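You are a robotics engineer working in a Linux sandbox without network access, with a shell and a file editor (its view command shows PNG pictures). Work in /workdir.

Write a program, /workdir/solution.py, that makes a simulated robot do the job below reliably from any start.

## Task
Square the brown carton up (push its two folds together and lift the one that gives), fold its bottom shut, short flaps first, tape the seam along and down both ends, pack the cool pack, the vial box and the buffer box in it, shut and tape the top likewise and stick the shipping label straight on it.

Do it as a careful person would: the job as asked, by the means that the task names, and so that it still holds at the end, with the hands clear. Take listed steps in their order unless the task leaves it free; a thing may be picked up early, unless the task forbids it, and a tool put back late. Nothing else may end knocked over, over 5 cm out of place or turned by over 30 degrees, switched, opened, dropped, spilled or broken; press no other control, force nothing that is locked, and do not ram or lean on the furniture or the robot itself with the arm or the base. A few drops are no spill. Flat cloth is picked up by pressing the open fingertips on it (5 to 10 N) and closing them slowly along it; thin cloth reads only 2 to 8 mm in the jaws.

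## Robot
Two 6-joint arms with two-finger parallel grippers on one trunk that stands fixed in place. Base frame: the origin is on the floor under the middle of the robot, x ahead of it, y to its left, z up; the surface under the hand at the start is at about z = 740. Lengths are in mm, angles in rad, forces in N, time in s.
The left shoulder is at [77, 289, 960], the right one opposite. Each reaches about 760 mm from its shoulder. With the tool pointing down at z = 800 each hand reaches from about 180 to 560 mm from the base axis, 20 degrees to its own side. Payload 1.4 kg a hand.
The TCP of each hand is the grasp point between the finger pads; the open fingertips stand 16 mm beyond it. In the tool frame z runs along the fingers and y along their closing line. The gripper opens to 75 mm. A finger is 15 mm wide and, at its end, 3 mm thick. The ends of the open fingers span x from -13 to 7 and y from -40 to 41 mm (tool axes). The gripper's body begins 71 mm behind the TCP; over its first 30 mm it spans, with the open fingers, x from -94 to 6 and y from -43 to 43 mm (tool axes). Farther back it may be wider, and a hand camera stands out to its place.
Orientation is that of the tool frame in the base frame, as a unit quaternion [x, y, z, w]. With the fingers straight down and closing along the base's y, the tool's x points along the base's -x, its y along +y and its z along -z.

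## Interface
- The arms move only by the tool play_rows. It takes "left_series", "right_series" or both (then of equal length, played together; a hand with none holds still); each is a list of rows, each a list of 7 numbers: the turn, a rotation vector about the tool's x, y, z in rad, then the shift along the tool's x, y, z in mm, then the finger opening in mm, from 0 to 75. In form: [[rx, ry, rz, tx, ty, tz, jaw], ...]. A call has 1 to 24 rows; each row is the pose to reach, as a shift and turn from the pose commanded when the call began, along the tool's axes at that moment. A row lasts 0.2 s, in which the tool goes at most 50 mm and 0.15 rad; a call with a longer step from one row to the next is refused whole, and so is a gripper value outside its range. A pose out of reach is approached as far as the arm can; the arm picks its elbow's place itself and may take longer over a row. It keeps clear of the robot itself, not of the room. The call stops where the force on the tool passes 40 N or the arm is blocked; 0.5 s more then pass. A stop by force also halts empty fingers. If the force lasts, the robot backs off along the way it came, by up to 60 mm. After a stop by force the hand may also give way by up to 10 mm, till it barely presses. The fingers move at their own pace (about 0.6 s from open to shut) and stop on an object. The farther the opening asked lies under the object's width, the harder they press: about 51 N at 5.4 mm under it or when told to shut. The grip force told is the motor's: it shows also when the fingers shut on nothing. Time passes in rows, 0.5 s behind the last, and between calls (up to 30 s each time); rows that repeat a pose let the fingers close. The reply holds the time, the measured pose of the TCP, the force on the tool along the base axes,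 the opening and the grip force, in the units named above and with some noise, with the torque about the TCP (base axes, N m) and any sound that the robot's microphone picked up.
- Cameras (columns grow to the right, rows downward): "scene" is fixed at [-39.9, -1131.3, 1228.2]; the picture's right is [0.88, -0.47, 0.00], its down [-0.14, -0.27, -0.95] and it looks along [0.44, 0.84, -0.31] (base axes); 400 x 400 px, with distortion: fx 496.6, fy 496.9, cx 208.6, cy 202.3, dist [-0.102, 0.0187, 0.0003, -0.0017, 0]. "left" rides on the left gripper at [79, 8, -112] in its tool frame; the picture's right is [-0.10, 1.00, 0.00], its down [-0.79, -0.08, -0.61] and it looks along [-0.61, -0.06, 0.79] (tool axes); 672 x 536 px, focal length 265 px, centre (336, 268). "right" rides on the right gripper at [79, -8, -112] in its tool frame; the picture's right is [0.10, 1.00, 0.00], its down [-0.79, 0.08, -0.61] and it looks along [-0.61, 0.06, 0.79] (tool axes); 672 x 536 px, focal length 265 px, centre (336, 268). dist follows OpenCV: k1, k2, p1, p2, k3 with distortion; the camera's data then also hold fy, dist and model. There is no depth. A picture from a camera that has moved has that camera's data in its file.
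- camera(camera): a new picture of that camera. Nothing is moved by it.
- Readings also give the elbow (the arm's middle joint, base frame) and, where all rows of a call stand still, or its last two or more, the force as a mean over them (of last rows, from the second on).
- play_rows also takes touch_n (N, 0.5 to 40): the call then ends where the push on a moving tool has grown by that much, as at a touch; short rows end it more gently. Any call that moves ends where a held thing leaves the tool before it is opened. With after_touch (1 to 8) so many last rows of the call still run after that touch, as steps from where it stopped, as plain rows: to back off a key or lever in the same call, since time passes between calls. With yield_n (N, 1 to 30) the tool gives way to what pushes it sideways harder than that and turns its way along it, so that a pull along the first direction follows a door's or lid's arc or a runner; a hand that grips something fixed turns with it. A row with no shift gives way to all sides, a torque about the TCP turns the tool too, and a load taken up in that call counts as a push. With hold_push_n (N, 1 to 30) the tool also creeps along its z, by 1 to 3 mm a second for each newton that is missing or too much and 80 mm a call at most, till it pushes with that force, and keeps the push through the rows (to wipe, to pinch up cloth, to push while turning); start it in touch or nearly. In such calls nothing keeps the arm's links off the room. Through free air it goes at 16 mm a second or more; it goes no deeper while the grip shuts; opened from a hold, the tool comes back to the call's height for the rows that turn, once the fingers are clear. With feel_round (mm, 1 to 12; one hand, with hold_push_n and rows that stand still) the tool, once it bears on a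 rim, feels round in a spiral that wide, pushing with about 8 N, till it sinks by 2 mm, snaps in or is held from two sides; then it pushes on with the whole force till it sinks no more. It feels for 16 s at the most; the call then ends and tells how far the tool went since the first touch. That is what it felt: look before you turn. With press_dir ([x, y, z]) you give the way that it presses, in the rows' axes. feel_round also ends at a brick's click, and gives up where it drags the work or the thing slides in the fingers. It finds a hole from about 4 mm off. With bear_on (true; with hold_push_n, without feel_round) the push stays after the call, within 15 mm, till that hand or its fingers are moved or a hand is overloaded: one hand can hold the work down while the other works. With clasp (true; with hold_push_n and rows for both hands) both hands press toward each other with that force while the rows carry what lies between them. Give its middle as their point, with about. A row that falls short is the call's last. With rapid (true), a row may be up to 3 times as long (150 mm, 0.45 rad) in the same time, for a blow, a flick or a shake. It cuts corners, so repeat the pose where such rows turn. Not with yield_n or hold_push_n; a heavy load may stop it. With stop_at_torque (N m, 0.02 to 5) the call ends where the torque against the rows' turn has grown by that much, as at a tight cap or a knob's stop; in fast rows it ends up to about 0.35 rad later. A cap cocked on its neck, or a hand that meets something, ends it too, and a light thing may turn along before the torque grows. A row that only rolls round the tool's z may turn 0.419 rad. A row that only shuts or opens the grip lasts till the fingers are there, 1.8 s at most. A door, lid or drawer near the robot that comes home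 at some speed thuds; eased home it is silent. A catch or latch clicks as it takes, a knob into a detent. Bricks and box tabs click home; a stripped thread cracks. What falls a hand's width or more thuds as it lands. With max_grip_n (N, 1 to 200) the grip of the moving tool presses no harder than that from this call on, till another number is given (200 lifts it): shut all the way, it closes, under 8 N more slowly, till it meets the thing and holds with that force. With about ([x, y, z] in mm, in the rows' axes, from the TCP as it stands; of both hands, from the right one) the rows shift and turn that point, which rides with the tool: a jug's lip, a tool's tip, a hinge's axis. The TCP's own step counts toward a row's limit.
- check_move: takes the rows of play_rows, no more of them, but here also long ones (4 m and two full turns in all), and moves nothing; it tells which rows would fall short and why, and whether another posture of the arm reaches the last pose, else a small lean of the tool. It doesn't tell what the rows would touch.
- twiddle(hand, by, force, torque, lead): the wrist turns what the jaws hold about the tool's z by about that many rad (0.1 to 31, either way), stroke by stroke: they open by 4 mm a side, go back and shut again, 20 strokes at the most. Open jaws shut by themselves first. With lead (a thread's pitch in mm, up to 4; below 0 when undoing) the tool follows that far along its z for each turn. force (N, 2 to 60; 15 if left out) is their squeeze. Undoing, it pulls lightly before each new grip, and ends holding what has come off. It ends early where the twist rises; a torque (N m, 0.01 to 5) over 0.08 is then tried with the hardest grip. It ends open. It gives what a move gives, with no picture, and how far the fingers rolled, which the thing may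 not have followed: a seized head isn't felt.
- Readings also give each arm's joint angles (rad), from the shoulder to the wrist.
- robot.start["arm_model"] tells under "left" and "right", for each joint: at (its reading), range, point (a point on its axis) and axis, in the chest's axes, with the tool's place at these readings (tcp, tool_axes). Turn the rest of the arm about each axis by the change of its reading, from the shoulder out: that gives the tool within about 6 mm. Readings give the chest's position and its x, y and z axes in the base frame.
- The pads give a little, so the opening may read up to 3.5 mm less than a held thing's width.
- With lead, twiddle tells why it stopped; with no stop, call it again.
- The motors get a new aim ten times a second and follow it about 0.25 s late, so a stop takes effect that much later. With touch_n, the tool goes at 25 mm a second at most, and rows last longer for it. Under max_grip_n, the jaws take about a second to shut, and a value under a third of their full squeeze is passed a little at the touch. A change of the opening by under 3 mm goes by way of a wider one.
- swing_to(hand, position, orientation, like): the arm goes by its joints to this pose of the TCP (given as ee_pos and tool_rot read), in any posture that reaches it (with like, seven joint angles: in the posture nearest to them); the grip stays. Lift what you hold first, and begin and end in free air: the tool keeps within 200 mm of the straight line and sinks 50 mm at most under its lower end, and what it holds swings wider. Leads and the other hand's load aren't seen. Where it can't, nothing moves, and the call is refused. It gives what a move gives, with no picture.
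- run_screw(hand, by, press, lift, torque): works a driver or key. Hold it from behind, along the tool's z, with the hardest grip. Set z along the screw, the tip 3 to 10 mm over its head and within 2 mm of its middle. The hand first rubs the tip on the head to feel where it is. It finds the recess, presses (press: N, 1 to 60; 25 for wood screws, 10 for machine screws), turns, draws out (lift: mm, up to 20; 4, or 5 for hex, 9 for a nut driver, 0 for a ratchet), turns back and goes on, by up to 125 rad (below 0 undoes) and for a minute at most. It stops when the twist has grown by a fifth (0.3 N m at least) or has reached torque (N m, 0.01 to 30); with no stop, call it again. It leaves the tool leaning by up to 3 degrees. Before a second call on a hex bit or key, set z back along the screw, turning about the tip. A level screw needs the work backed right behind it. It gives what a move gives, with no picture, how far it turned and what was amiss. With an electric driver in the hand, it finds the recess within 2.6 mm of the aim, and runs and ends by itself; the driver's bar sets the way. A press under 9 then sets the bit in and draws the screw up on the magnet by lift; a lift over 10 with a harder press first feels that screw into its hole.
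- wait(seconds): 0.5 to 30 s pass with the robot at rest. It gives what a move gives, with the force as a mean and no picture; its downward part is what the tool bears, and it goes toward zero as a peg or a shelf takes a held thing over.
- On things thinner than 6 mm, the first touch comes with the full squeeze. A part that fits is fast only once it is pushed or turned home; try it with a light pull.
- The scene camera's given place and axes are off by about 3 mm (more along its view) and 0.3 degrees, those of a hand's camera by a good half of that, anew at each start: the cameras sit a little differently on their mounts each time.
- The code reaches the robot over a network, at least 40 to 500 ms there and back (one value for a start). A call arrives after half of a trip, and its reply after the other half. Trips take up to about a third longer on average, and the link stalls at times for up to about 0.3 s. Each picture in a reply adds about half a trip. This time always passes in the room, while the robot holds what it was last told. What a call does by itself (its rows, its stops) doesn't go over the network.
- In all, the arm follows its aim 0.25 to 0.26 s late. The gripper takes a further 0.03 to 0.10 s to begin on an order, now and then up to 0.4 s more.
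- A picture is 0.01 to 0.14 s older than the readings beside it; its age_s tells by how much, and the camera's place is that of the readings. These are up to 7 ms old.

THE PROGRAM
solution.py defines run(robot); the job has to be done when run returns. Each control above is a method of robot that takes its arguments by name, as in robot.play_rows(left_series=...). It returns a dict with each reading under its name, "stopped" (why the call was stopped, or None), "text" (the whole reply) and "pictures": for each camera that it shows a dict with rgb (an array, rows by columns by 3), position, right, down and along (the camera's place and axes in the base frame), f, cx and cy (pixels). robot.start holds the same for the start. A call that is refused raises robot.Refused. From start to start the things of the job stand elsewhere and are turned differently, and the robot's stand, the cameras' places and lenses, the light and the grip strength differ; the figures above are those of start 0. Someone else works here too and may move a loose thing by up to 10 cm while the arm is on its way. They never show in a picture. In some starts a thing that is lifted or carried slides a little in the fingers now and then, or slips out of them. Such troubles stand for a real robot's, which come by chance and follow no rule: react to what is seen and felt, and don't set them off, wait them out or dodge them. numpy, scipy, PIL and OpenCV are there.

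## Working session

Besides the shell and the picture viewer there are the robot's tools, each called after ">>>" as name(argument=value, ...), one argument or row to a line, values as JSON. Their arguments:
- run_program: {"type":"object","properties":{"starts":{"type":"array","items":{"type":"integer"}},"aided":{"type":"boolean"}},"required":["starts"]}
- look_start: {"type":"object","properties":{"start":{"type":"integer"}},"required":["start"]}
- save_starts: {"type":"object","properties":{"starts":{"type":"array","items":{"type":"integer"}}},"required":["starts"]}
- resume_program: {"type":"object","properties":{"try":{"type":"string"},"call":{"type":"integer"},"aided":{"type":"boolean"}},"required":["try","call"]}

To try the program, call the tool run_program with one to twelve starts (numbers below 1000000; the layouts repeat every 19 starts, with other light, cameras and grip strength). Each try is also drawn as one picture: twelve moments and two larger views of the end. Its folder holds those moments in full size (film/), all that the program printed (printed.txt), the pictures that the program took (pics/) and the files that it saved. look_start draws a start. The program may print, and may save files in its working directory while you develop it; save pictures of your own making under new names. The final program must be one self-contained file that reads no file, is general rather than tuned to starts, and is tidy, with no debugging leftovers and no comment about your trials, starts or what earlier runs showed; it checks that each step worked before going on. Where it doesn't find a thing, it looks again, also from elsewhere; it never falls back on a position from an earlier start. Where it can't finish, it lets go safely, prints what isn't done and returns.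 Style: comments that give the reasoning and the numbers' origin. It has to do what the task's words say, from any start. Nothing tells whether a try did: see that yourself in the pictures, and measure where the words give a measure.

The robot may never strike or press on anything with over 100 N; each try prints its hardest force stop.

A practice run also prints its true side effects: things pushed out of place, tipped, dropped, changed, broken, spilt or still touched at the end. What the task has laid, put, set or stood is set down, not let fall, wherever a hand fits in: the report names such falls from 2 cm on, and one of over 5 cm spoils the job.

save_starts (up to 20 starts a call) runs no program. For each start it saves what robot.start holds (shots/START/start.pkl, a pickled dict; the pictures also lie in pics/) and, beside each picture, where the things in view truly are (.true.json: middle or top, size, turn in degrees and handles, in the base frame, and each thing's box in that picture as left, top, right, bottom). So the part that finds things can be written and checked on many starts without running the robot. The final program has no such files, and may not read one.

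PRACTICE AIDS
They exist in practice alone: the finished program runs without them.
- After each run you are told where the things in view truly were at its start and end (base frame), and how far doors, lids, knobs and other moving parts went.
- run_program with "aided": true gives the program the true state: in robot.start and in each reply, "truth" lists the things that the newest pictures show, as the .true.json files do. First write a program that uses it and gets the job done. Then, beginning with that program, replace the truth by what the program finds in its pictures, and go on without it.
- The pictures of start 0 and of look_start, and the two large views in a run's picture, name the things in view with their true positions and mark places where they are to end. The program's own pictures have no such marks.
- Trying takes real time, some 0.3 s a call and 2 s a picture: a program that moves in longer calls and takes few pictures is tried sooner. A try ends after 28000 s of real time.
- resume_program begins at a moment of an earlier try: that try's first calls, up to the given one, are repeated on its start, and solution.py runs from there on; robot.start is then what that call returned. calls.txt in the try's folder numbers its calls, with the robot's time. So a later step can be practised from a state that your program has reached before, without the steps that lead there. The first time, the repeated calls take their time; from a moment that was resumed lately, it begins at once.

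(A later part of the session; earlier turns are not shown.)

```bash
cd /workdir; ls; ls src dev; wc -l src/*.py; cat src/a_motion.py
```

```text
__pycache__
dev
old
pics
runs
shots
solution.py
src
start0
tmp
dev:
__pycache__
an1.py
an2.py
an3.py
an4.py
an5.py
an6.py
an7.py
an8.py
an9.py
chk.sh
crop.py
data.py
devlib.py
dry.py
e1.py
e10.py
e11.py
e12.py
e13.py
e14.py
e15.py
e16.py
e17.py
e18.py
e19.py
e2.py
e20.py
e21.py
e22.py
e23.py
e24.py
e25.py
e26.py
e27.py
e28.py
e29.py
e3.py
e30.py
e31.py
e32.py
e33.py
e34.py
e35.py
e36.py
e4.py
e40.py
e5.py
e6.py
e7.py
e8.py
e9.py
exp_cal.py
hand.py
kin.py
kin0.py
lib.py
log.py
mk.sh
mont.py
steps.py

src:
a_motion.py
b_room.py
c_sight.py
d_shapes.py
e_calibration.py
f_finding.py
g_looking.py
h_handling.py
i_carton.py
  451 src/a_motion.py
  159 src/b_room.py
  160 src/c_sight.py
  240 src/d_shapes.py
  119 src/e_calibration.py
  166 src/f_finding.py
   91 src/g_looking.py
  100 src/h_handling.py
  318 src/i_carton.py
 1804 total
import copy
import itertools

import cv2
import numpy as np
from scipy import linalg, ndimage, sparse
from scipy.spatial.transform import Rotation

# ------------------------------------------------------------------ geometry

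TABLE = 740.0
X, Y, Z = np.eye(3)
SIDE = {'left': 1.0, 'right': -1.0}
OTHER = {'left': 'right', 'right': 'left'}


class Failed(Exception):
    """A step did not work and cannot be mended where it stands."""


def vec(*values):
    return np.array(values, float)


def unit(v):
    v = np.asarray(v, float)
    return v / (np.linalg.norm(v, axis=-1, keepdims=True) + 1e-12)


def rx(a):
    c, s = np.cos(a), np.sin(a)
    return np.array([[1, 0, 0], [0, c, -s], [0, s, c]])


def ry(a):
    c, s = np.cos(a), np.sin(a)
    return np.array([[c, 0, s], [0, 1, 0], [-s, 0, c]])


def rz(a):
    c, s = np.cos(a), np.sin(a)
    return np.array([[c, -s, 0], [s, c, 0], [0, 0, 1]])


def rot(v):
    return cv2.Rodrigues(np.asarray(v, float))[0]


def rotvec(R):
    return Rotation.from_matrix(R).as_rotvec()


def wrap(a, period=2 * np.pi):
    return (a + period / 2) % period - period / 2


rad, deg = np.radians, np.degrees


class Pose:
    """A rigid frame: origin p, axes in the columns of R."""

    def __init__(self, p=(0, 0, 0), R=np.eye(3)):
        self.p, self.R = np.array(p, float), np.array(R, float)

    def __matmul__(self, other):
        if isinstance(other, Pose):
            return Pose(self.p + self.R @ other.p, self.R @ other.R)
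        return self.p + np.asarray(other, float) @ self.R.T

    def __add__(self, shift):
        return Pose(self.p + shift, self.R)

    def inv(self):
        return Pose(-self.R.T @ self.p, self.R.T)

    def turned(self, turn, about):
        Q = rot(turn)
        return Pose(about + Q @ (self.p - about), Q @ self.R)

    def toward(self, other, t):
        return Pose(self.p + t * (other.p - self.p), rot(t * rotvec(other.R @ self.R.T)) @ self.R)

    def gap(self, other):
        return np.linalg.norm(self.p - other.p), np.linalg.norm(rotvec(other.R @ self.R.T))

    @property
    def yaw(self):
        return np.arctan2(self.R[1, 0], self.R[0, 0])


def axes(z, x):
    """Tool axes with the fingers along z and the camera's side as near to x as can be."""
    z = unit(z)
    y = unit(np.cross(z, x))
    return np.column_stack([np.cross(y, z), y, z])


DOWN = axes(-Z, -X)
TIP = vec(-3, 0, 16)    # the middle of the fingers' ends in the tool frame


def pointing(frame, place, turn, point=TIP):
    """The tool pose with the axes `turn` that has its `point` at a place; both are given in a frame."""
    return frame @ Pose(np.asarray(place, float) - turn @ point, turn)


def leaning(left=0.0, back=0.0):
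    """Fingers down and the camera toward the robot, with the wrist leaned by so many degrees."""
    return ry(-rad(back)) @ rx(-rad(left)) @ DOWN


def outward(side, lean):
    """Fingers down and the camera to one side, with the wrist leaned that way."""
    return rx(-side * rad(lean)) @ axes(-Z, side * Y)

# ---------------------------------------------------------------- kinematics
# Link lengths and joint ranges are those of robot.start["arm_model"] with all joints turned
# back to zero. Its third joint is fixed and left out here.

Q_LOW = vec(-2.583, -1.535, 0.035, -1.535, 0.035, -2.059)
Q_HIGH = vec(3.019, 2.059, 3.054, 1.535, 3.106, 2.059)
WRIST_TO_TCP = vec(44, 0, 166.3)


def arm_base(hand):
    return vec(60, 300 * SIDE[hand], 960)


def chain(hand, q):
    """Shoulder, elbow, wrist pitch joint and wrist centre, and the pose of the TCP."""
    s = SIDE[hand]
    R = rz(-s * q[0])
    points = [arm_base(hand) + 20 * R[:, 0]]
    for angle, link in zip(q[1:4], ((0, 0, 264), (-60, 0, 245), (0, 0, 74))):
        R = R @ ry(angle)
        points.append(points[-1] + R @ link)
    R = R @ rx(-s * q[4]) @ ry(q[5]) @ rx(s * np.pi / 2)
    return points, Pose(points[-1] + R @ WRIST_TO_TCP, R)


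def forward(hand, q):
    return chain(hand, q)[1]


def inverse(hand, pose):
    """Joint angles in the elbow-up posture, or None where the pose is too far away."""
    s = SIDE[hand]
    w = pose.p - pose.R @ WRIST_TO_TCP - arm_base(hand)
    yaw = np.arctan2(w[1], w[0])
    M = rz(-yaw) @ pose.R @ rx(-s * np.pi / 2)
    pitch = np.arctan2(-s * M[0, 1], -s * M[2, 1])
    x, z = np.hypot(w[0], w[1]) - 20 - 74 * np.sin(pitch), w[2] - 74 * np.cos(pitch)
    upper, fore = 264.0, np.hypot(60, 245)
    c = (x * x + z * z - upper ** 2 - fore ** 2) / (2 * upper * fore)
    if abs(c) > 1:
        return None
    bend = np.arccos(c)
    shoulder = np.arctan2(x, z) - np.arctan2(fore * np.sin(bend), upper + fore * c)
    elbow = bend + np.arctan2(60, 245)
    return vec(-s * yaw, shoulder, elbow, wrap(pitch - shoulder - elbow),
               np.arccos(np.clip(M[1, 1], -1, 1)), np.arctan2(-s * M[1, 0], s * M[1, 2]))


def joint_room(q):
    """How far (rad) the posture is from a joint's limit or from the stretched elbow."""
    if q is None:
        return -1.0
    return min((q - Q_LOW).min(), (Q_HIGH - q).min(), (q[2] - 0.24) / 2)


def jacobian(hand, q):
    """TCP shift (m) and turn (rad) for each joint's rad."""
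    s = SIDE[hand]
    points, tcp = chain(hand, q)
    plane = rz(-s * q[0])
    joint_axes = [-s * Z] + [plane[:, 1]] * 3 + [-s * (plane @ ry(q[1:4].sum()))[:, 0], -s * tcp.R[:, 2]]
    origins = [arm_base(hand)] + points + [points[3]]
    a = np.array(joint_axes)
    return np.vstack([np.cross(a, (tcp.p - np.array(origins)) / 1000).T, a.T])


def load_torque(hand, q, point, force):
    """Joint torques (N m) that a force (N) at a point makes."""
    J = jacobian(hand, q)
    return J[:3].T @ force + J[3:].T @ np.cross((point - forward(hand, q).p) / 1000, force)


def gravity_torque(hand, q):
    """Rough joint torques from the arm's own weight; the calibration fits their scale."""
    points, tcp = chain(hand, q)
    J = jacobian(hand, q)
    torque = np.zeros(6)
    for kg, place, joints in ((1.2, (points[0] + points[1]) / 2, 2), (1.0, (points[1] + points[2]) / 2, 3),
                              (0.45, points[3], 4), (0.4, points[3] + 30 * tcp.R[:, 2], 5),
                              (0.7, tcp @ (-40, 0, -85), 6)):
        force = -9.81 * kg * Z
        torque[:joints] += (J[:3].T @ force + J[3:].T @ np.cross((place - tcp.p) / 1000, force))[:joints]
    return torque


# Where a hand camera sits in its tool frame (the task's figures, to one more digit).
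def camera_mount(hand):
    s = SIDE[hand]
    u, _, v = np.linalg.svd([[-0.0975 * s, -0.787, -0.6093], [0.9952, -0.077 * s, -0.0597 * s],
                             [0, -0.6122, 0.7907]])
    return Pose((79.2, 7.6 * s, -112.5), u @ v)


MOUNT = {hand: camera_mount(hand) for hand in SIDE}


class ArmErrors:
    """How the true arm differs from its readings, in mm and mrad: the turn and shift of the
    camera on its mount and of the arm's foot, and for each joint an offset, a sag for each
    N m of weight, and a play toward the last motion and toward the weight."""

    def __init__(self, hand):
        self.hand, self.x = hand, np.zeros(36)

    def foot(self):
        return (Pose() + self.x[9:12]).turned(self.x[6:9] / 1000, arm_base(self.hand) + self.x[9:12])

    def slack(self, weight, lean):
        offset, sag, play, droop = self.x[12:].reshape(4, 6)
        return (offset + sag * weight + play * lean + droop * np.tanh(weight / 0.1)) / 1000

    def tool(self, q, lean, weight):
        return self.foot() @ forward(self.hand, q + self.slack(weight, lean))

    def mount(self):
        nominal = MOUNT[self.hand]
        return Pose(nominal.p + self.x[3:6], rot(self.x[:3] / 1000) @ nominal.R)


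# -------------------------------------------------------------------- motion

# Each joint comes to rest this far (rad) short of its aim, from friction.
FRICTION = vec(4.0, 12.0, 12.0, 8.0, 7.5, 6.5) / 1000
# The joints' stiffness (N m / rad), from the force readings against the lag behind the aim.
# The force readings themselves are too rough, so forces are made by aiming beyond the contact.
STIFFNESS = vec(80, 75, 80, 17, 13, 12)
OPEN = 75.0


class Arm:
    def __init__(self, hand, reply):
        self.hand, self.side, self.errors = hand, SIDE[hand], ArmErrors(hand)
        self.read(reply)
        self.aim = self.q.copy()        # joints of the commanded pose
        self.goal = self.q.copy()       # joints that the arm is meant to have
        self.lean = np.zeros(6)         # -1..1: the side on which each joint's friction is taken up
        self.trim = np.zeros(6)         # extra aim that took up the last of the way to this place
        self.push = np.zeros(6)         # extra aim with which the tool presses
        self.jaw = float(np.clip(self.width, 0, OPEN))
        self.white = np.ones(3)         # the bare table's colour in this hand's camera
        self.hold()

    def hold(self, thing=None, frame=None):
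        """Notes what the hand holds, with its frame in the tool frame; or that it is empty."""
        self.thing, self.grasp = thing, frame
        self.held = placed(frame, thing.balls()) if thing else np.zeros((0, 4))

    def read(self, reply):
        self.q = np.delete(np.array(reply[f'{self.hand}_joint angles'], float), 2)
        self.width = float(reply[f'{self.hand}_width'])

    def burden(self, q):
        """The joint torques from what the hand holds."""
        if not self.thing:
            return np.zeros(6)
        return load_torque(self.hand, q, forward(self.hand, q) @ self.grasp @ self.thing.balance, -self.thing.weight * Z)

    def weight(self, q):
        return gravity_torque(self.hand, q) + self.burden(q)

    def tool(self, q, lean=0.0):
        return self.errors.tool(q, lean, self.weight(q))

    def joints(self, pose):
        """The readings at which the tool truly has this pose."""
        q = inverse(self.hand, self.errors.foot().inv() @ pose)
        return None if q is None else q - self.errors.slack(self.weight(q), 0.0)

    def reach(self, pose):
        q = self.joints(pose)
        if joint_room(q) < 0:
            raise Failed(f'the {self.hand} arm does not reach {np.round(pose.p)}')
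        return q

    @property
    def pose(self):
        return self.tool(self.q, self.lean)

    @property
    def meant(self):
        return self.tool(self.goal)

    def room(self, pose):
        return joint_room(self.joints(pose))

    def eased(self, pose, room=0.08):
        """The pose, with the wrist leaned toward the shoulder as far as reaching it needs."""
        axis = unit(np.cross(pose.p - arm_base(self.hand), Z))
        for lean in rad(np.arange(0, 61, 4)):
            leaned = pose.turned(axis * lean, pose.p)
            if self.room(leaned) > room:
                return leaned
        return pose

    def carrying(self, frame):
        """The tool pose that puts the held thing at this frame."""
        return frame @ self.grasp.inv()

    def effort(self, q, force, at):
        """The extra aim with which the tool's point `at` exerts a force (N) without giving way."""
        return load_torque(self.hand, q, forward(self.hand, q) @ at, np.asarray(force, float)) / STIFFNESS

    def line(self, poses, step=30.0, turn=0.11):
        """Joint rows that take the tool straight from pose to pose."""
        rows, last = [], self.meant
        for pose in poses:
            far, angle = last.gap(pose)
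            n = max(1, int(np.ceil(max(far / step, angle / turn) - 1e-6)))
            rows += [self.reach(last.toward(pose, t)) for t in np.arange(1, n + 1) / n]
            last = pose
        return rows


class Body:
    """Both arms, moved in true coordinates."""

    def __init__(self, robot):
        self.robot = robot
        self.arms = {hand: Arm(hand, robot.start) for hand in SIDE}
        self.both = self.left, self.right = tuple(self.arms.values())
        self.things = {}                # what stands on the table, by name
        self.heard = []                 # the sounds since the list was last cleared

    def take(self, reply):
        for arm in self.both:
            arm.read(reply)
        if reply.get('heard'):
            self.heard.append(str(reply['heard']))
        return reply

    def anchor(self):
        """The commanded poses are not among the readings, so command the present ones anew."""
        for arm in self.both:
            pose = forward(arm.hand, arm.q)
            try:
                self.take(self.robot.swing_to(
                    hand=arm.hand, position=pose.p.tolist(), like=np.insert(arm.q, 2, 0).tolist(),
                    orientation=Rotation.from_matrix(pose.R).as_quat().tolist()))
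            except self.robot.Refused:
                pass                    # a stop leaves the command near the readings anyway
            arm.aim = inverse(arm.hand, pose)
            arm.goal, arm.lean, arm.trim, arm.push = arm.aim.copy(), np.zeros(6), np.zeros(6), np.zeros(6)

    def play(self, paths, jaws=None, pushes=None, **options):
        """Plays joint rows ({arm: rows}) together. jaws gives an arm's opening and pushes its
        effort, as one value or one for each row. Raises Failed if the robot stops."""
        count = max(len(rows) for rows in paths.values())

        def per_row(values, dims):
            values = np.array(values, float)
            values = values[None] if values.ndim < dims else values
            at = np.linspace(0, len(values) - 1, count) if len(values) > 1 else np.zeros(count)
            low = np.floor(at).astype(int)
            part = (at - low).reshape((-1,) + (1,) * (dims - 1))
            return values[low] * (1 - part) + values[np.minimum(low + 1, len(values) - 1)] * part

        plans = {}
        for arm, rows in paths.items():
            lean, last, plan = arm.lean, arm.goal, [np.r_[arm.aim, arm.goal, arm.lean, arm.push, arm.jaw]]
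            for goal, push, jaw in zip(per_row(rows, 2), per_row((pushes or {}).get(arm, arm.push), 2),
                                       per_row((jaws or {}).get(arm, arm.jaw), 1)):
                lean = np.clip(lean + (goal - last) / 0.002, -1, 1)
                aim = goal + FRICTION * lean + arm.trim + push - arm.burden(goal) / STIFFNESS
                plan.append(np.r_[np.clip(aim, Q_LOW + 0.002, Q_HIGH - 0.002), goal, lean, push, jaw])
                last = goal
            plans[arm] = np.array(plan)

        # Split any row that would pass the limits of 50 mm and 0.15 rad.
        steps = {arm: [] for arm in plans}
        for i in range(count):
            gaps = [forward(arm.hand, plan[i, :6]).gap(forward(arm.hand, plan[i + 1, :6]))
                    for arm, plan in plans.items()]
            n = int(np.max(np.array(gaps) / (46, 0.138))) + 1
            for arm, plan in plans.items():
                part = np.linspace(plan[i], plan[i + 1], n + 1)[1:]
                part[:, 24] = plan[i + 1, 24]
                steps[arm] += list(part)

        total = len(next(iter(steps.values())))
        for part in np.array_split(np.arange(total), -(-total // 24)):
            series = {}
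            for arm in plans:
                start = forward(arm.hand, arm.aim).inv()
                rows = [(start @ forward(arm.hand, steps[arm][i][:6]), steps[arm][i][24]) for i in part]
                series[arm.hand + '_series'] = [[*map(float, rotvec(pose.R)), *map(float, pose.p), float(jaw)]
                                                for pose, jaw in rows]
            reply = self.take(self.robot.play_rows(**series, **options))
            for arm in plans:
                last = steps[arm][part[-1]]
                arm.aim, arm.goal, arm.lean, arm.push = last[:24].reshape(4, 6).copy()
                arm.jaw = last[24]
            why = reply['stopped'] or next((key for key in reply if 'out of reach' in key), None)
            if why:
                self.anchor()
                raise Failed(f'the move was stopped: {why}')

    def move(self, ways, step=30.0, jaws=None):
        """Takes hands straight through poses ({arm: poses}), pressing on nothing."""
        self.play({arm: arm.line(poses, step) for arm, poses in ways.items()}, jaws, {arm: np.zeros(6) for arm in ways})

    def fingers(self, arm, jaw, rows=3, **options):
        self.play({arm: [arm.goal] * rows}, {arm: jaw}, **options)

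    def settle(self, *arms, within=1.2, tries=3):
        """In free air: take up what friction and load have left of the way to the goal."""
        for _ in range(tries):
            off = [arm for arm in arms if max(arm.pose.gap(arm.meant) / vec(within, within / 120)) > 1]
            if not off:
                return
            for arm in off:
                miss = arm.goal - arm.q
                lean = np.where(np.abs(miss) > 0.0015, np.sign(miss), arm.lean)
                # No more than friction and weight can explain, in case the hand is not free after all.
                arm.trim = np.clip(arm.trim + np.where(lean * arm.lean > 0.5, miss, 0.5 * miss), -0.04, 0.04)
                arm.lean = lean
            self.play({arm: [arm.goal] * 2 for arm in off})

    def press(self, plans, jaws=None):
        """Takes hands through poses while they exert forces. plans gives for each arm a point of
        its tool and a list of (pose, force), one for each row."""
        paths = {arm: [arm.reach(pose) for pose, _ in rows] for arm, (_, rows) in plans.items()}
        self.play(paths, jaws, {arm: [arm.effort(q, force, point) for q, (_, force) in zip(paths[arm], rows)]
                                for arm, (point, rows) in plans.items()})

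    def follow(self, plans, extra):
        """Like press, but every three rows it adds half of the level force that the lag shows
        to be missing, up to 4 N. `extra` keeps that force for each arm."""
        for first in range(0, len(next(iter(plans.values()))[1]), 3):
            self.press({arm: (point, [(pose, force + extra[arm]) for pose, force in rows[first:first + 3]])
                        for arm, (point, rows) in plans.items()})
            for arm, (point, _) in plans.items():
                torques = np.array([load_torque(arm.hand, arm.q, forward(arm.hand, arm.q) @ point, way) for way in (X, Y)])
                lag = (arm.meant @ point - arm.pose @ point)[:2]
                force = extra[arm] + 0.5 * np.r_[np.linalg.solve(1000 * (torques / STIFFNESS) @ torques.T, lag), 0]
                extra[arm] = force * min(1, 4 / (np.linalg.norm(force) + 1e-9))
```

```bash
cd /workdir; cat src/b_room.py src/c_sight.py
```

```text
# ----------------------------------------------------------------- clearance

def finger_corners(jaw, side):
    """A finger is a pyramid: 16 x 3 mm at its end, 96 x 33 mm at its root, 82 mm farther back."""
    return np.array([(x, side * (jaw / 2 + y), z) for z, back, thick in ((16, -10, 3), (-66, -90, 33))
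                     for x in (back, 6) for y in (0, thick)], float)


def corners(low, high):
    return np.array(list(itertools.product(*zip(low, high))), float)


def balls_along(a, b, radius):
    count = int(np.linalg.norm(b - a) / 30) + 2
    return np.c_[np.linspace(a, b, count), np.full(count, radius)]


def hand_balls(jaw):
    """Balls (x, y, z, radius) in the tool frame that cover fingers, rails, housing and camera."""
    ends = np.vstack([finger_corners(jaw, side).reshape(2, 4, 3).transpose(1, 0, 2) for side in (-1, 1)])
    rails = [balls_along(vec(x, -40, -78), vec(x, 40, -78), 12) for x in (-80, -42, -4)]
    return np.vstack([balls_along(tip, root, 1) for tip, root in ends] + rails + [
        balls_along(vec(-44, 0, -110), vec(-44, 0, -175), 35), balls_along(vec(0, 0, -135), vec(55, 0, -135), 13),
        [(84, 0, -122, 31)]])


def placed(pose, balls):
    return np.c_[pose @ balls[:, :3], balls[:, 3]]


def link_balls(hand, q):
    """Balls that cover the upper arm, the forearm, the wrist and the motor that stands out of it."""
    (shoulder, elbow, pitch, wrist), _ = chain(hand, q)
    plane = rz(-SIDE[hand] * q[0])
    knee = pitch - 245 * (plane @ ry(q[1] + q[2]))[:, 2]
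    motor = wrist - 60 * (plane @ ry(q[1:4].sum()))[:, 0]
    return np.vstack([balls_along(shoulder, elbow, 42), balls_along(elbow, knee, 45), balls_along(knee, pitch, 36),
                      balls_along(pitch, wrist, 40), [(*motor, 36)]])


def arm_balls(arm, q, jaw=None):
    """The arm at these readings, with what it holds."""
    hand = np.vstack([hand_balls(arm.jaw if jaw is None else jaw), arm.held])
    return np.vstack([placed(arm.errors.foot(), link_balls(arm.hand, q)), placed(arm.tool(q), hand)])


def ball_gap(a, b):
    return (np.linalg.norm(a[:, None, :3] - b[None, :, :3], axis=2) - a[:, None, 3] - b[None, :, 3]).min()


class Block:
    """An obstacle between two corners given in its own frame, widened in x and y by a rounded rim."""

    def __init__(self, frame, low, high, rim=0.0):
        self.frame, self.low, self.high, self.rim = frame, vec(*low), vec(*high), rim

    def gaps(self, balls):
        points = self.frame.inv() @ balls[:, :3]
        out = np.maximum(self.low - points, points - self.high)
        level = np.hypot(*np.maximum(out[:, :2], 0).T) + np.minimum(out[:, :2].max(axis=1), 0) - self.rim
        out = np.c_[level, out[:, 2]]
        return np.hypot(*np.maximum(out, 0).T) + np.minimum(out.max(axis=1), 0) - balls[:, 3]

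    def gap(self, balls):
        return self.gaps(balls).min()

    def balls(self):
        """Points along its lower and upper edges."""
        ring = np.array([self.low, (self.high[0], *self.low[1:]), (*self.high[:2], self.low[2]), (self.low[0], self.high[1], self.low[2])])
        points = []
        for k, (a, b) in enumerate(zip(ring, np.roll(ring, -1, axis=0))):
            out = rz(k * np.pi / 2) @ -Y * self.rim
            points += list(np.linspace(a, b, int(np.linalg.norm(b - a) / 22) + 2) + out)
            points += [b + rz(turn) @ out for turn in rad((22, 45, 68)) if self.rim]
        points = np.vstack([points, np.array(points) + Z * (self.high[2] - self.low[2])])
        return np.c_[self.frame @ points, np.zeros(len(points))]


TABLE_TOP = Block(Pose(), (140, -2000, 0), (2000, 2000, TABLE))
PLATFORM = Block(Pose(), (-100, -380, 855), (130, 380, 893))
# Till the table has been surveyed: things up to 90 mm high anywhere, and a leaflet that leans
# back by 28 degrees from a line 520 mm ahead.
UNSEEN = {'things': Block(Pose(), (140, -2000, 0), (2000, 2000, TABLE + 90)),
          'leaflet': Block(Pose((520, 0, TABLE), ry(rad(28))), (0, -2000, -100), (500, 2000, 330))}


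def gap_to(things, balls):
    return min((thing.gap(balls) for thing in things), default=1000.0)


def clearance(body, arm, q, jaw=None):
    """The least gap (mm) to the table, the things on it and the robot's other parts. The
    robot's own guard stops an arm about 30 mm before this model of the other one."""
    balls, other = arm_balls(arm, q, jaw), body.arms[OTHER[arm.hand]]
    return min(gap_to([TABLE_TOP, PLATFORM, *body.things.values()], balls[4:]),
               ball_gap(balls, arm_balls(other, other.goal)) - 30)


def rest_pose(hand):
    return Pose((330, 420 * SIDE[hand], 1020), ry(-rad(28)) @ DOWN)


def route(body, arm, pose, jaw=None, margin=20.0):
    """Joint rows to a pose through free air: direct, or by way of raised poses. Near its ends
    the way may be as tight as the ends themselves."""
    start, end = arm.goal, arm.reach(pose)
    jaw = max(arm.jaw, jaw or 0)

    def raised(q, rise):
        return arm.joints(arm.eased(arm.tool(q) + rise * Z))

    def ways():
        yield []
        for rise in (50, 110, 190):
            yield from ([raised(end, rise)], [raised(start, rise)], [raised(start, rise), raised(end, rise)])
        rest = arm.joints(rest_pose(arm.hand))
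        yield from ([rest], [raised(start, 100), rest, raised(end, 100)])

    tight = [clearance(body, arm, q, jaw) - 3 for q in (start, end)]
    best = -np.inf, None
    for way in ways():
        if all(joint_room(q) > 0.02 for q in way):
            stops = [start] + way + [end]
            path = np.vstack([np.linspace(a, b, int(np.abs(b - a).max() / 0.1) + 2)[1:] for a, b in zip(stops, stops[1:])])
            spare = min(clearance(body, arm, q, jaw)
                        - min(margin, tight[0] + 40 * np.abs(q - start).max(), tight[1] + 40 * np.abs(q - end).max())
                        for q in path)
            best = max(best, (spare, path), key=lambda option: option[0])
            if spare >= 0:
                break
    if best[0] < -0.75 * margin:
        raise Failed(f'the {arm.hand} arm finds no free way to {np.round(pose.p)}')
    return list(best[1])


def travel(body, poses, jaw=None):
    """Takes hands through free air to poses ({arm: pose}): together where their ways keep apart,
    else in turn, first the one whose goal is freer of the other."""
    def play(paths):
        for arm in paths:
            arm.trim = np.zeros(6)
        body.play(paths, None if jaw is None else {arm: jaw for arm in paths}, {arm: np.zeros(6) for arm in paths})

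    if len(poses) == 2:
        try:
            paths = {arm: route(body, arm, pose, jaw) for arm, pose in poses.items()}
            if all(ball_gap(*[arm_balls(arm, rows[round(t * (len(rows) - 1))], OPEN) for arm, rows in paths.items()]) > 45
                   for t in np.linspace(0.1, 1, 10)):
                return play(paths)
        except Failed:
            pass
    for arm in sorted(poses, key=lambda arm: -clearance(body, arm, arm.reach(poses[arm]), jaw)):
        play({arm: route(body, arm, poses[arm], jaw)})


def rest(body, *arms):
    travel(body, {arm: rest_pose(arm.hand) for arm in arms})


# ------------------------------------------------------------------ pictures

WIDE, HIGH = 672, 536
CENTRE = vec(WIDE - 1, HIGH - 1) / 2


def least(*images):
    return np.minimum.reduce(images)


# Colours as r = log(red / green), b = log(blue / green) and v = log(green), less those of the
# bare table in the same camera, which takes out the light's cast. Cardboard is at r, b =
# (0.18, -0.22), tape (0.38, -0.65), the gun's red (1.0, 0), the cool pack (-0.55, 0.52), the
# buffer box (0.08, -0.6), the vial box's stripe (0.3, 0.65), white and grey (-0.03, 0.08).
COLOURS = {
    'card': (lambda r, b, v: least((r - b - 0.1) / 0.2, (b + 4 * r + 0.05) / 0.3, (0.1 - b) / 0.2), (1, 0, -1)),
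    'tape': (lambda r, b, v: least((r - b - 0.42) / 0.2, (-b - 0.2) / 0.15, (r - 0.15) / 0.1), (1, 0, -1.5)),
    'red': (lambda r, b, v: least((r + 0.7 * b - 0.15) / 0.3, (r - b - 0.1) / 0.3), (0.5, -1, 0.5)),
    'blue': (lambda r, b, v: least((b - r - 0.3) / 0.4, (-r - 0.05) / 0.2), (-1, 0, 1)),
    'yellow': (lambda r, b, v: least((-b - 0.2) / 0.2, (-b - 3 * r - 0.02) / 0.15), (-1, 2, -1)),
    'yellow or dark': (lambda r, b, v: np.maximum(least((-b - 0.2) / 0.2, (-b - 3 * r - 0.02) / 0.15),
                                                  least((-v - 0.9) / 0.3, (0.15 - r) / 0.1, (r + 0.25) / 0.1)), (0, 0, -1)),
    'purple': (lambda r, b, v: least((b - 0.22) / 0.2, (r - 0.02) / 0.1), (0.5, -1, 0.5)),
    'white': (lambda r, b, v: least((b - r - 0.02) / 0.07, (r + 0.25) / 0.1), (-1, 0, 1)),
    'paper': (lambda r, b, v: least((b - r - 0.02) / 0.07, (v + 0.8) / 0.4), (-0.6, 0, 1)),
    'dark': (lambda r, b, v: least((-v - 0.8) / 0.4, (0.35 - r + b) / 0.2), (0, -1, 0)),
    'table': (lambda r, b, v: least((0.09 - np.abs(r - b - 0.02)) / 0.04, (v + 1.3) / 0.3), (1, 0, -1)),
    'smooth': (lambda r, b, v: (0.09 - cv2.morphologyEx(cv2.GaussianBlur(v, (0, 0), 1), cv2.MORPH_GRADIENT, np.ones((9, 9)))) / 0.03,
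               (0, 0, 0)),
}


class View:
    """A hand camera's picture. Its pose is worked out from the arm's readings anew each time,
    so that it gains from a later calibration."""

    def __init__(self, body, arm, picture):
        self.arm, self.rgb, self.f = arm, np.asarray(picture['rgb']), float(picture['f'])
        u, _, v = np.linalg.svd(np.column_stack([picture['right'], picture['down'], picture['along']]))
        self.q = inverse(arm.hand, Pose(picture['position'], u @ v) @ MOUNT[arm.hand].inv())
        self.lean, self.weight = arm.lean.copy(), arm.weight(self.q)
        self.tones = {}
        self.update()
        self.hidden = self.robot_mask(body)

    def update(self):
        self.tool = self.arm.errors.tool(self.q, self.lean, self.weight)
        self.pose = self.tool @ self.arm.errors.mount()

    def project(self, points, pose=None):
        pose = pose or self.pose
        local = (points - pose.p) @ pose.R
        return local[..., :2] / np.maximum(local[..., 2:], 5) * self.f + CENTRE

    def depth(self, points):
        return (points - self.pose.p) @ self.pose.R[:, 2]

    def rays(self, pixels):
        return unit(np.c_[(pixels - CENTRE) / self.f, np.ones(len(pixels))])

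    def robot_mask(self, body):
        mask = np.zeros((HIGH, WIDE), np.uint8)
        jaw = self.arm.width
        parts = [finger_corners(jaw, -1), finger_corners(jaw, 1), corners((-94, -45, -101), (3, 45, -72))]
        parts += [corners((-92, -jaw / 2 - 26, -78), (0, jaw / 2 + 26, -68)), corners((-80, -34, -160), (-6, 34, -100))]
        for part in parts:
            cv2.fillConvexPoly(mask, cv2.convexHull(self.project(self.tool @ part).astype(np.int32)), 1)
        other = body.arms[OTHER[self.arm.hand]]
        balls = np.vstack([arm_balls(other, other.q), link_balls(self.arm.hand, self.q)[:-5]])
        balls = balls[self.depth(balls[:, :3]) > balls[:, 3] + 20]
        for ball, (u, v) in zip(balls, self.project(balls[:, :3])):
            size = self.f * max(ball[3], 14) * np.linalg.norm(ball[:3] - self.pose.p) / self.depth(ball[:3]) ** 2
            cv2.circle(mask, (int(u), int(v)), int(size), 1, -1)
        return cv2.dilate(mask, np.ones((9, 9))) > 0

    def tone(self, name):
        """Two images of a colour: how sure each pixel is to have it (0 to 1), and a contrast that
        is linear in the light, so that its steepest fall lies truly on the outline."""
        if name not in self.tones:
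            light = cv2.GaussianBlur(self.rgb.astype(np.float32), (0, 0), 0.7) + 6
            light /= self.arm.white.astype(np.float32)
            red, green, blue = np.moveaxis(np.log(light), 2, 0)
            sure, mix = COLOURS[name]
            self.tones[name] = (np.clip(sure(red - green, blue - green, green), 0, 1).astype(np.float32),
                                light @ np.float32(mix))
        return self.tones[name]

    def sample(self, image, points):
        """The image's values where these points are, and whether each of them is in sight."""
        pixels = self.project(points).astype(np.float32)
        free = cv2.remap((~self.hidden).astype(np.uint8), pixels, None, cv2.INTER_NEAREST) > 0
        return cv2.remap(image, pixels, None, cv2.INTER_LINEAR), free & (self.depth(points) > 20)


def snap_view(body, arm):
    return View(body, arm, body.robot.camera(camera=arm.hand)['pictures'][arm.hand])


def aimed(arm, eye, target, roll=0.0, pixel=(336, 140)):
    """The tool pose with the camera at `eye` and the target at a pixel that the fingers leave free."""
    mount = arm.errors.mount()
    ray = mount.R @ unit((pixel[0] - 336, pixel[1] - 268, 265))
    sight = unit(np.subtract(target, eye))
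    R = rot(sight * roll) @ axes(sight, -Z - 0.2 * X) @ axes(ray, X).T
    return Pose(eye - R @ mount.p, R)


def survey_poses(body, arm):
    """Views of the middle and of this arm's side of the table, with the joints spread as far
    as can be, since the calibration learns each joint's error from its changes."""
    chance = np.random.default_rng(0)
    chosen = []
    spots = [(420, -20)] * 6 + [(500, 60)] * 3 + [(440, 220)] * 2 + [(470, 360)] * 3 + [(380, 500)] * 2
    for x, y in spots:
        target, options = vec(x, y * SIDE[arm.hand], TABLE), []
        while len(options) < 14:
            eye = target + chance.uniform((-250, -280, 200), (60, 280, 360))
            pose = aimed(arm, eye, target, chance.uniform(-2, 2), chance.uniform((290, 110), (380, 170)))
            q = arm.joints(pose)
            # With the upper arm leaning far back, the elbow would meet the robot's own body.
            if joint_room(q) > 0.2 and q[1] > -0.6 and clearance(body, arm, q, OPEN) > 30:
                options.append((min([np.linalg.norm(q - other) for other, _ in chosen], default=0), q, pose))
        chosen.append(max(options, key=lambda option: option[0])[1:])
    tour, here = [], arm.goal
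    while chosen:
        here, pose = chosen.pop(int(np.argmin([np.abs(q - here).max() for q, _ in chosen])))
        tour.append(pose)
    return tour


def plane(frame, low, high, step=2.0):
    """A grid of points in a frame's xy plane."""
    x, y = np.meshgrid(np.arange(low[0], high[0], step), np.arange(low[1], high[1], step), indexing='ij')
    return frame @ np.dstack([x, y, np.zeros_like(x)])


def whole_table(height=0.0):
    return plane(Pose((0, 0, TABLE + height)), (130, -760), (800, 720))


def vote(views, colour, points):
    """At each point, the share of the views that show the colour there (0 where none sees it)."""
    total, count = np.zeros((2,) + points.shape[:2])
    for view in views:
        sure, seen = view.sample(view.tone(colour)[0], points)
        weight = seen / np.linalg.norm(points - view.pose.p, axis=2) ** 2
        total, count = total + sure * weight, count + weight
    return total / np.maximum(count, 1e-12)


def balance(arm, views):
    """Takes the table's colour in this camera from the brightest of what lies before the robot."""
    grid = plane(Pose((0, 0, TABLE)), (280, -500), (520, 280), 6)
    samples = [view.sample(view.rgb, grid) for view in views if view.arm is arm]
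    light = np.vstack([colours[seen] for colours, seen in samples]) + 6.0
    low, high = np.percentile(light[:, 2], (65, 92))
    light = light[(light[:, 2] >= low) & (light[:, 2] <= high)]
    arm.white = np.median(light / light[:, 1:2], axis=0) * np.median(light[:, 1])
```

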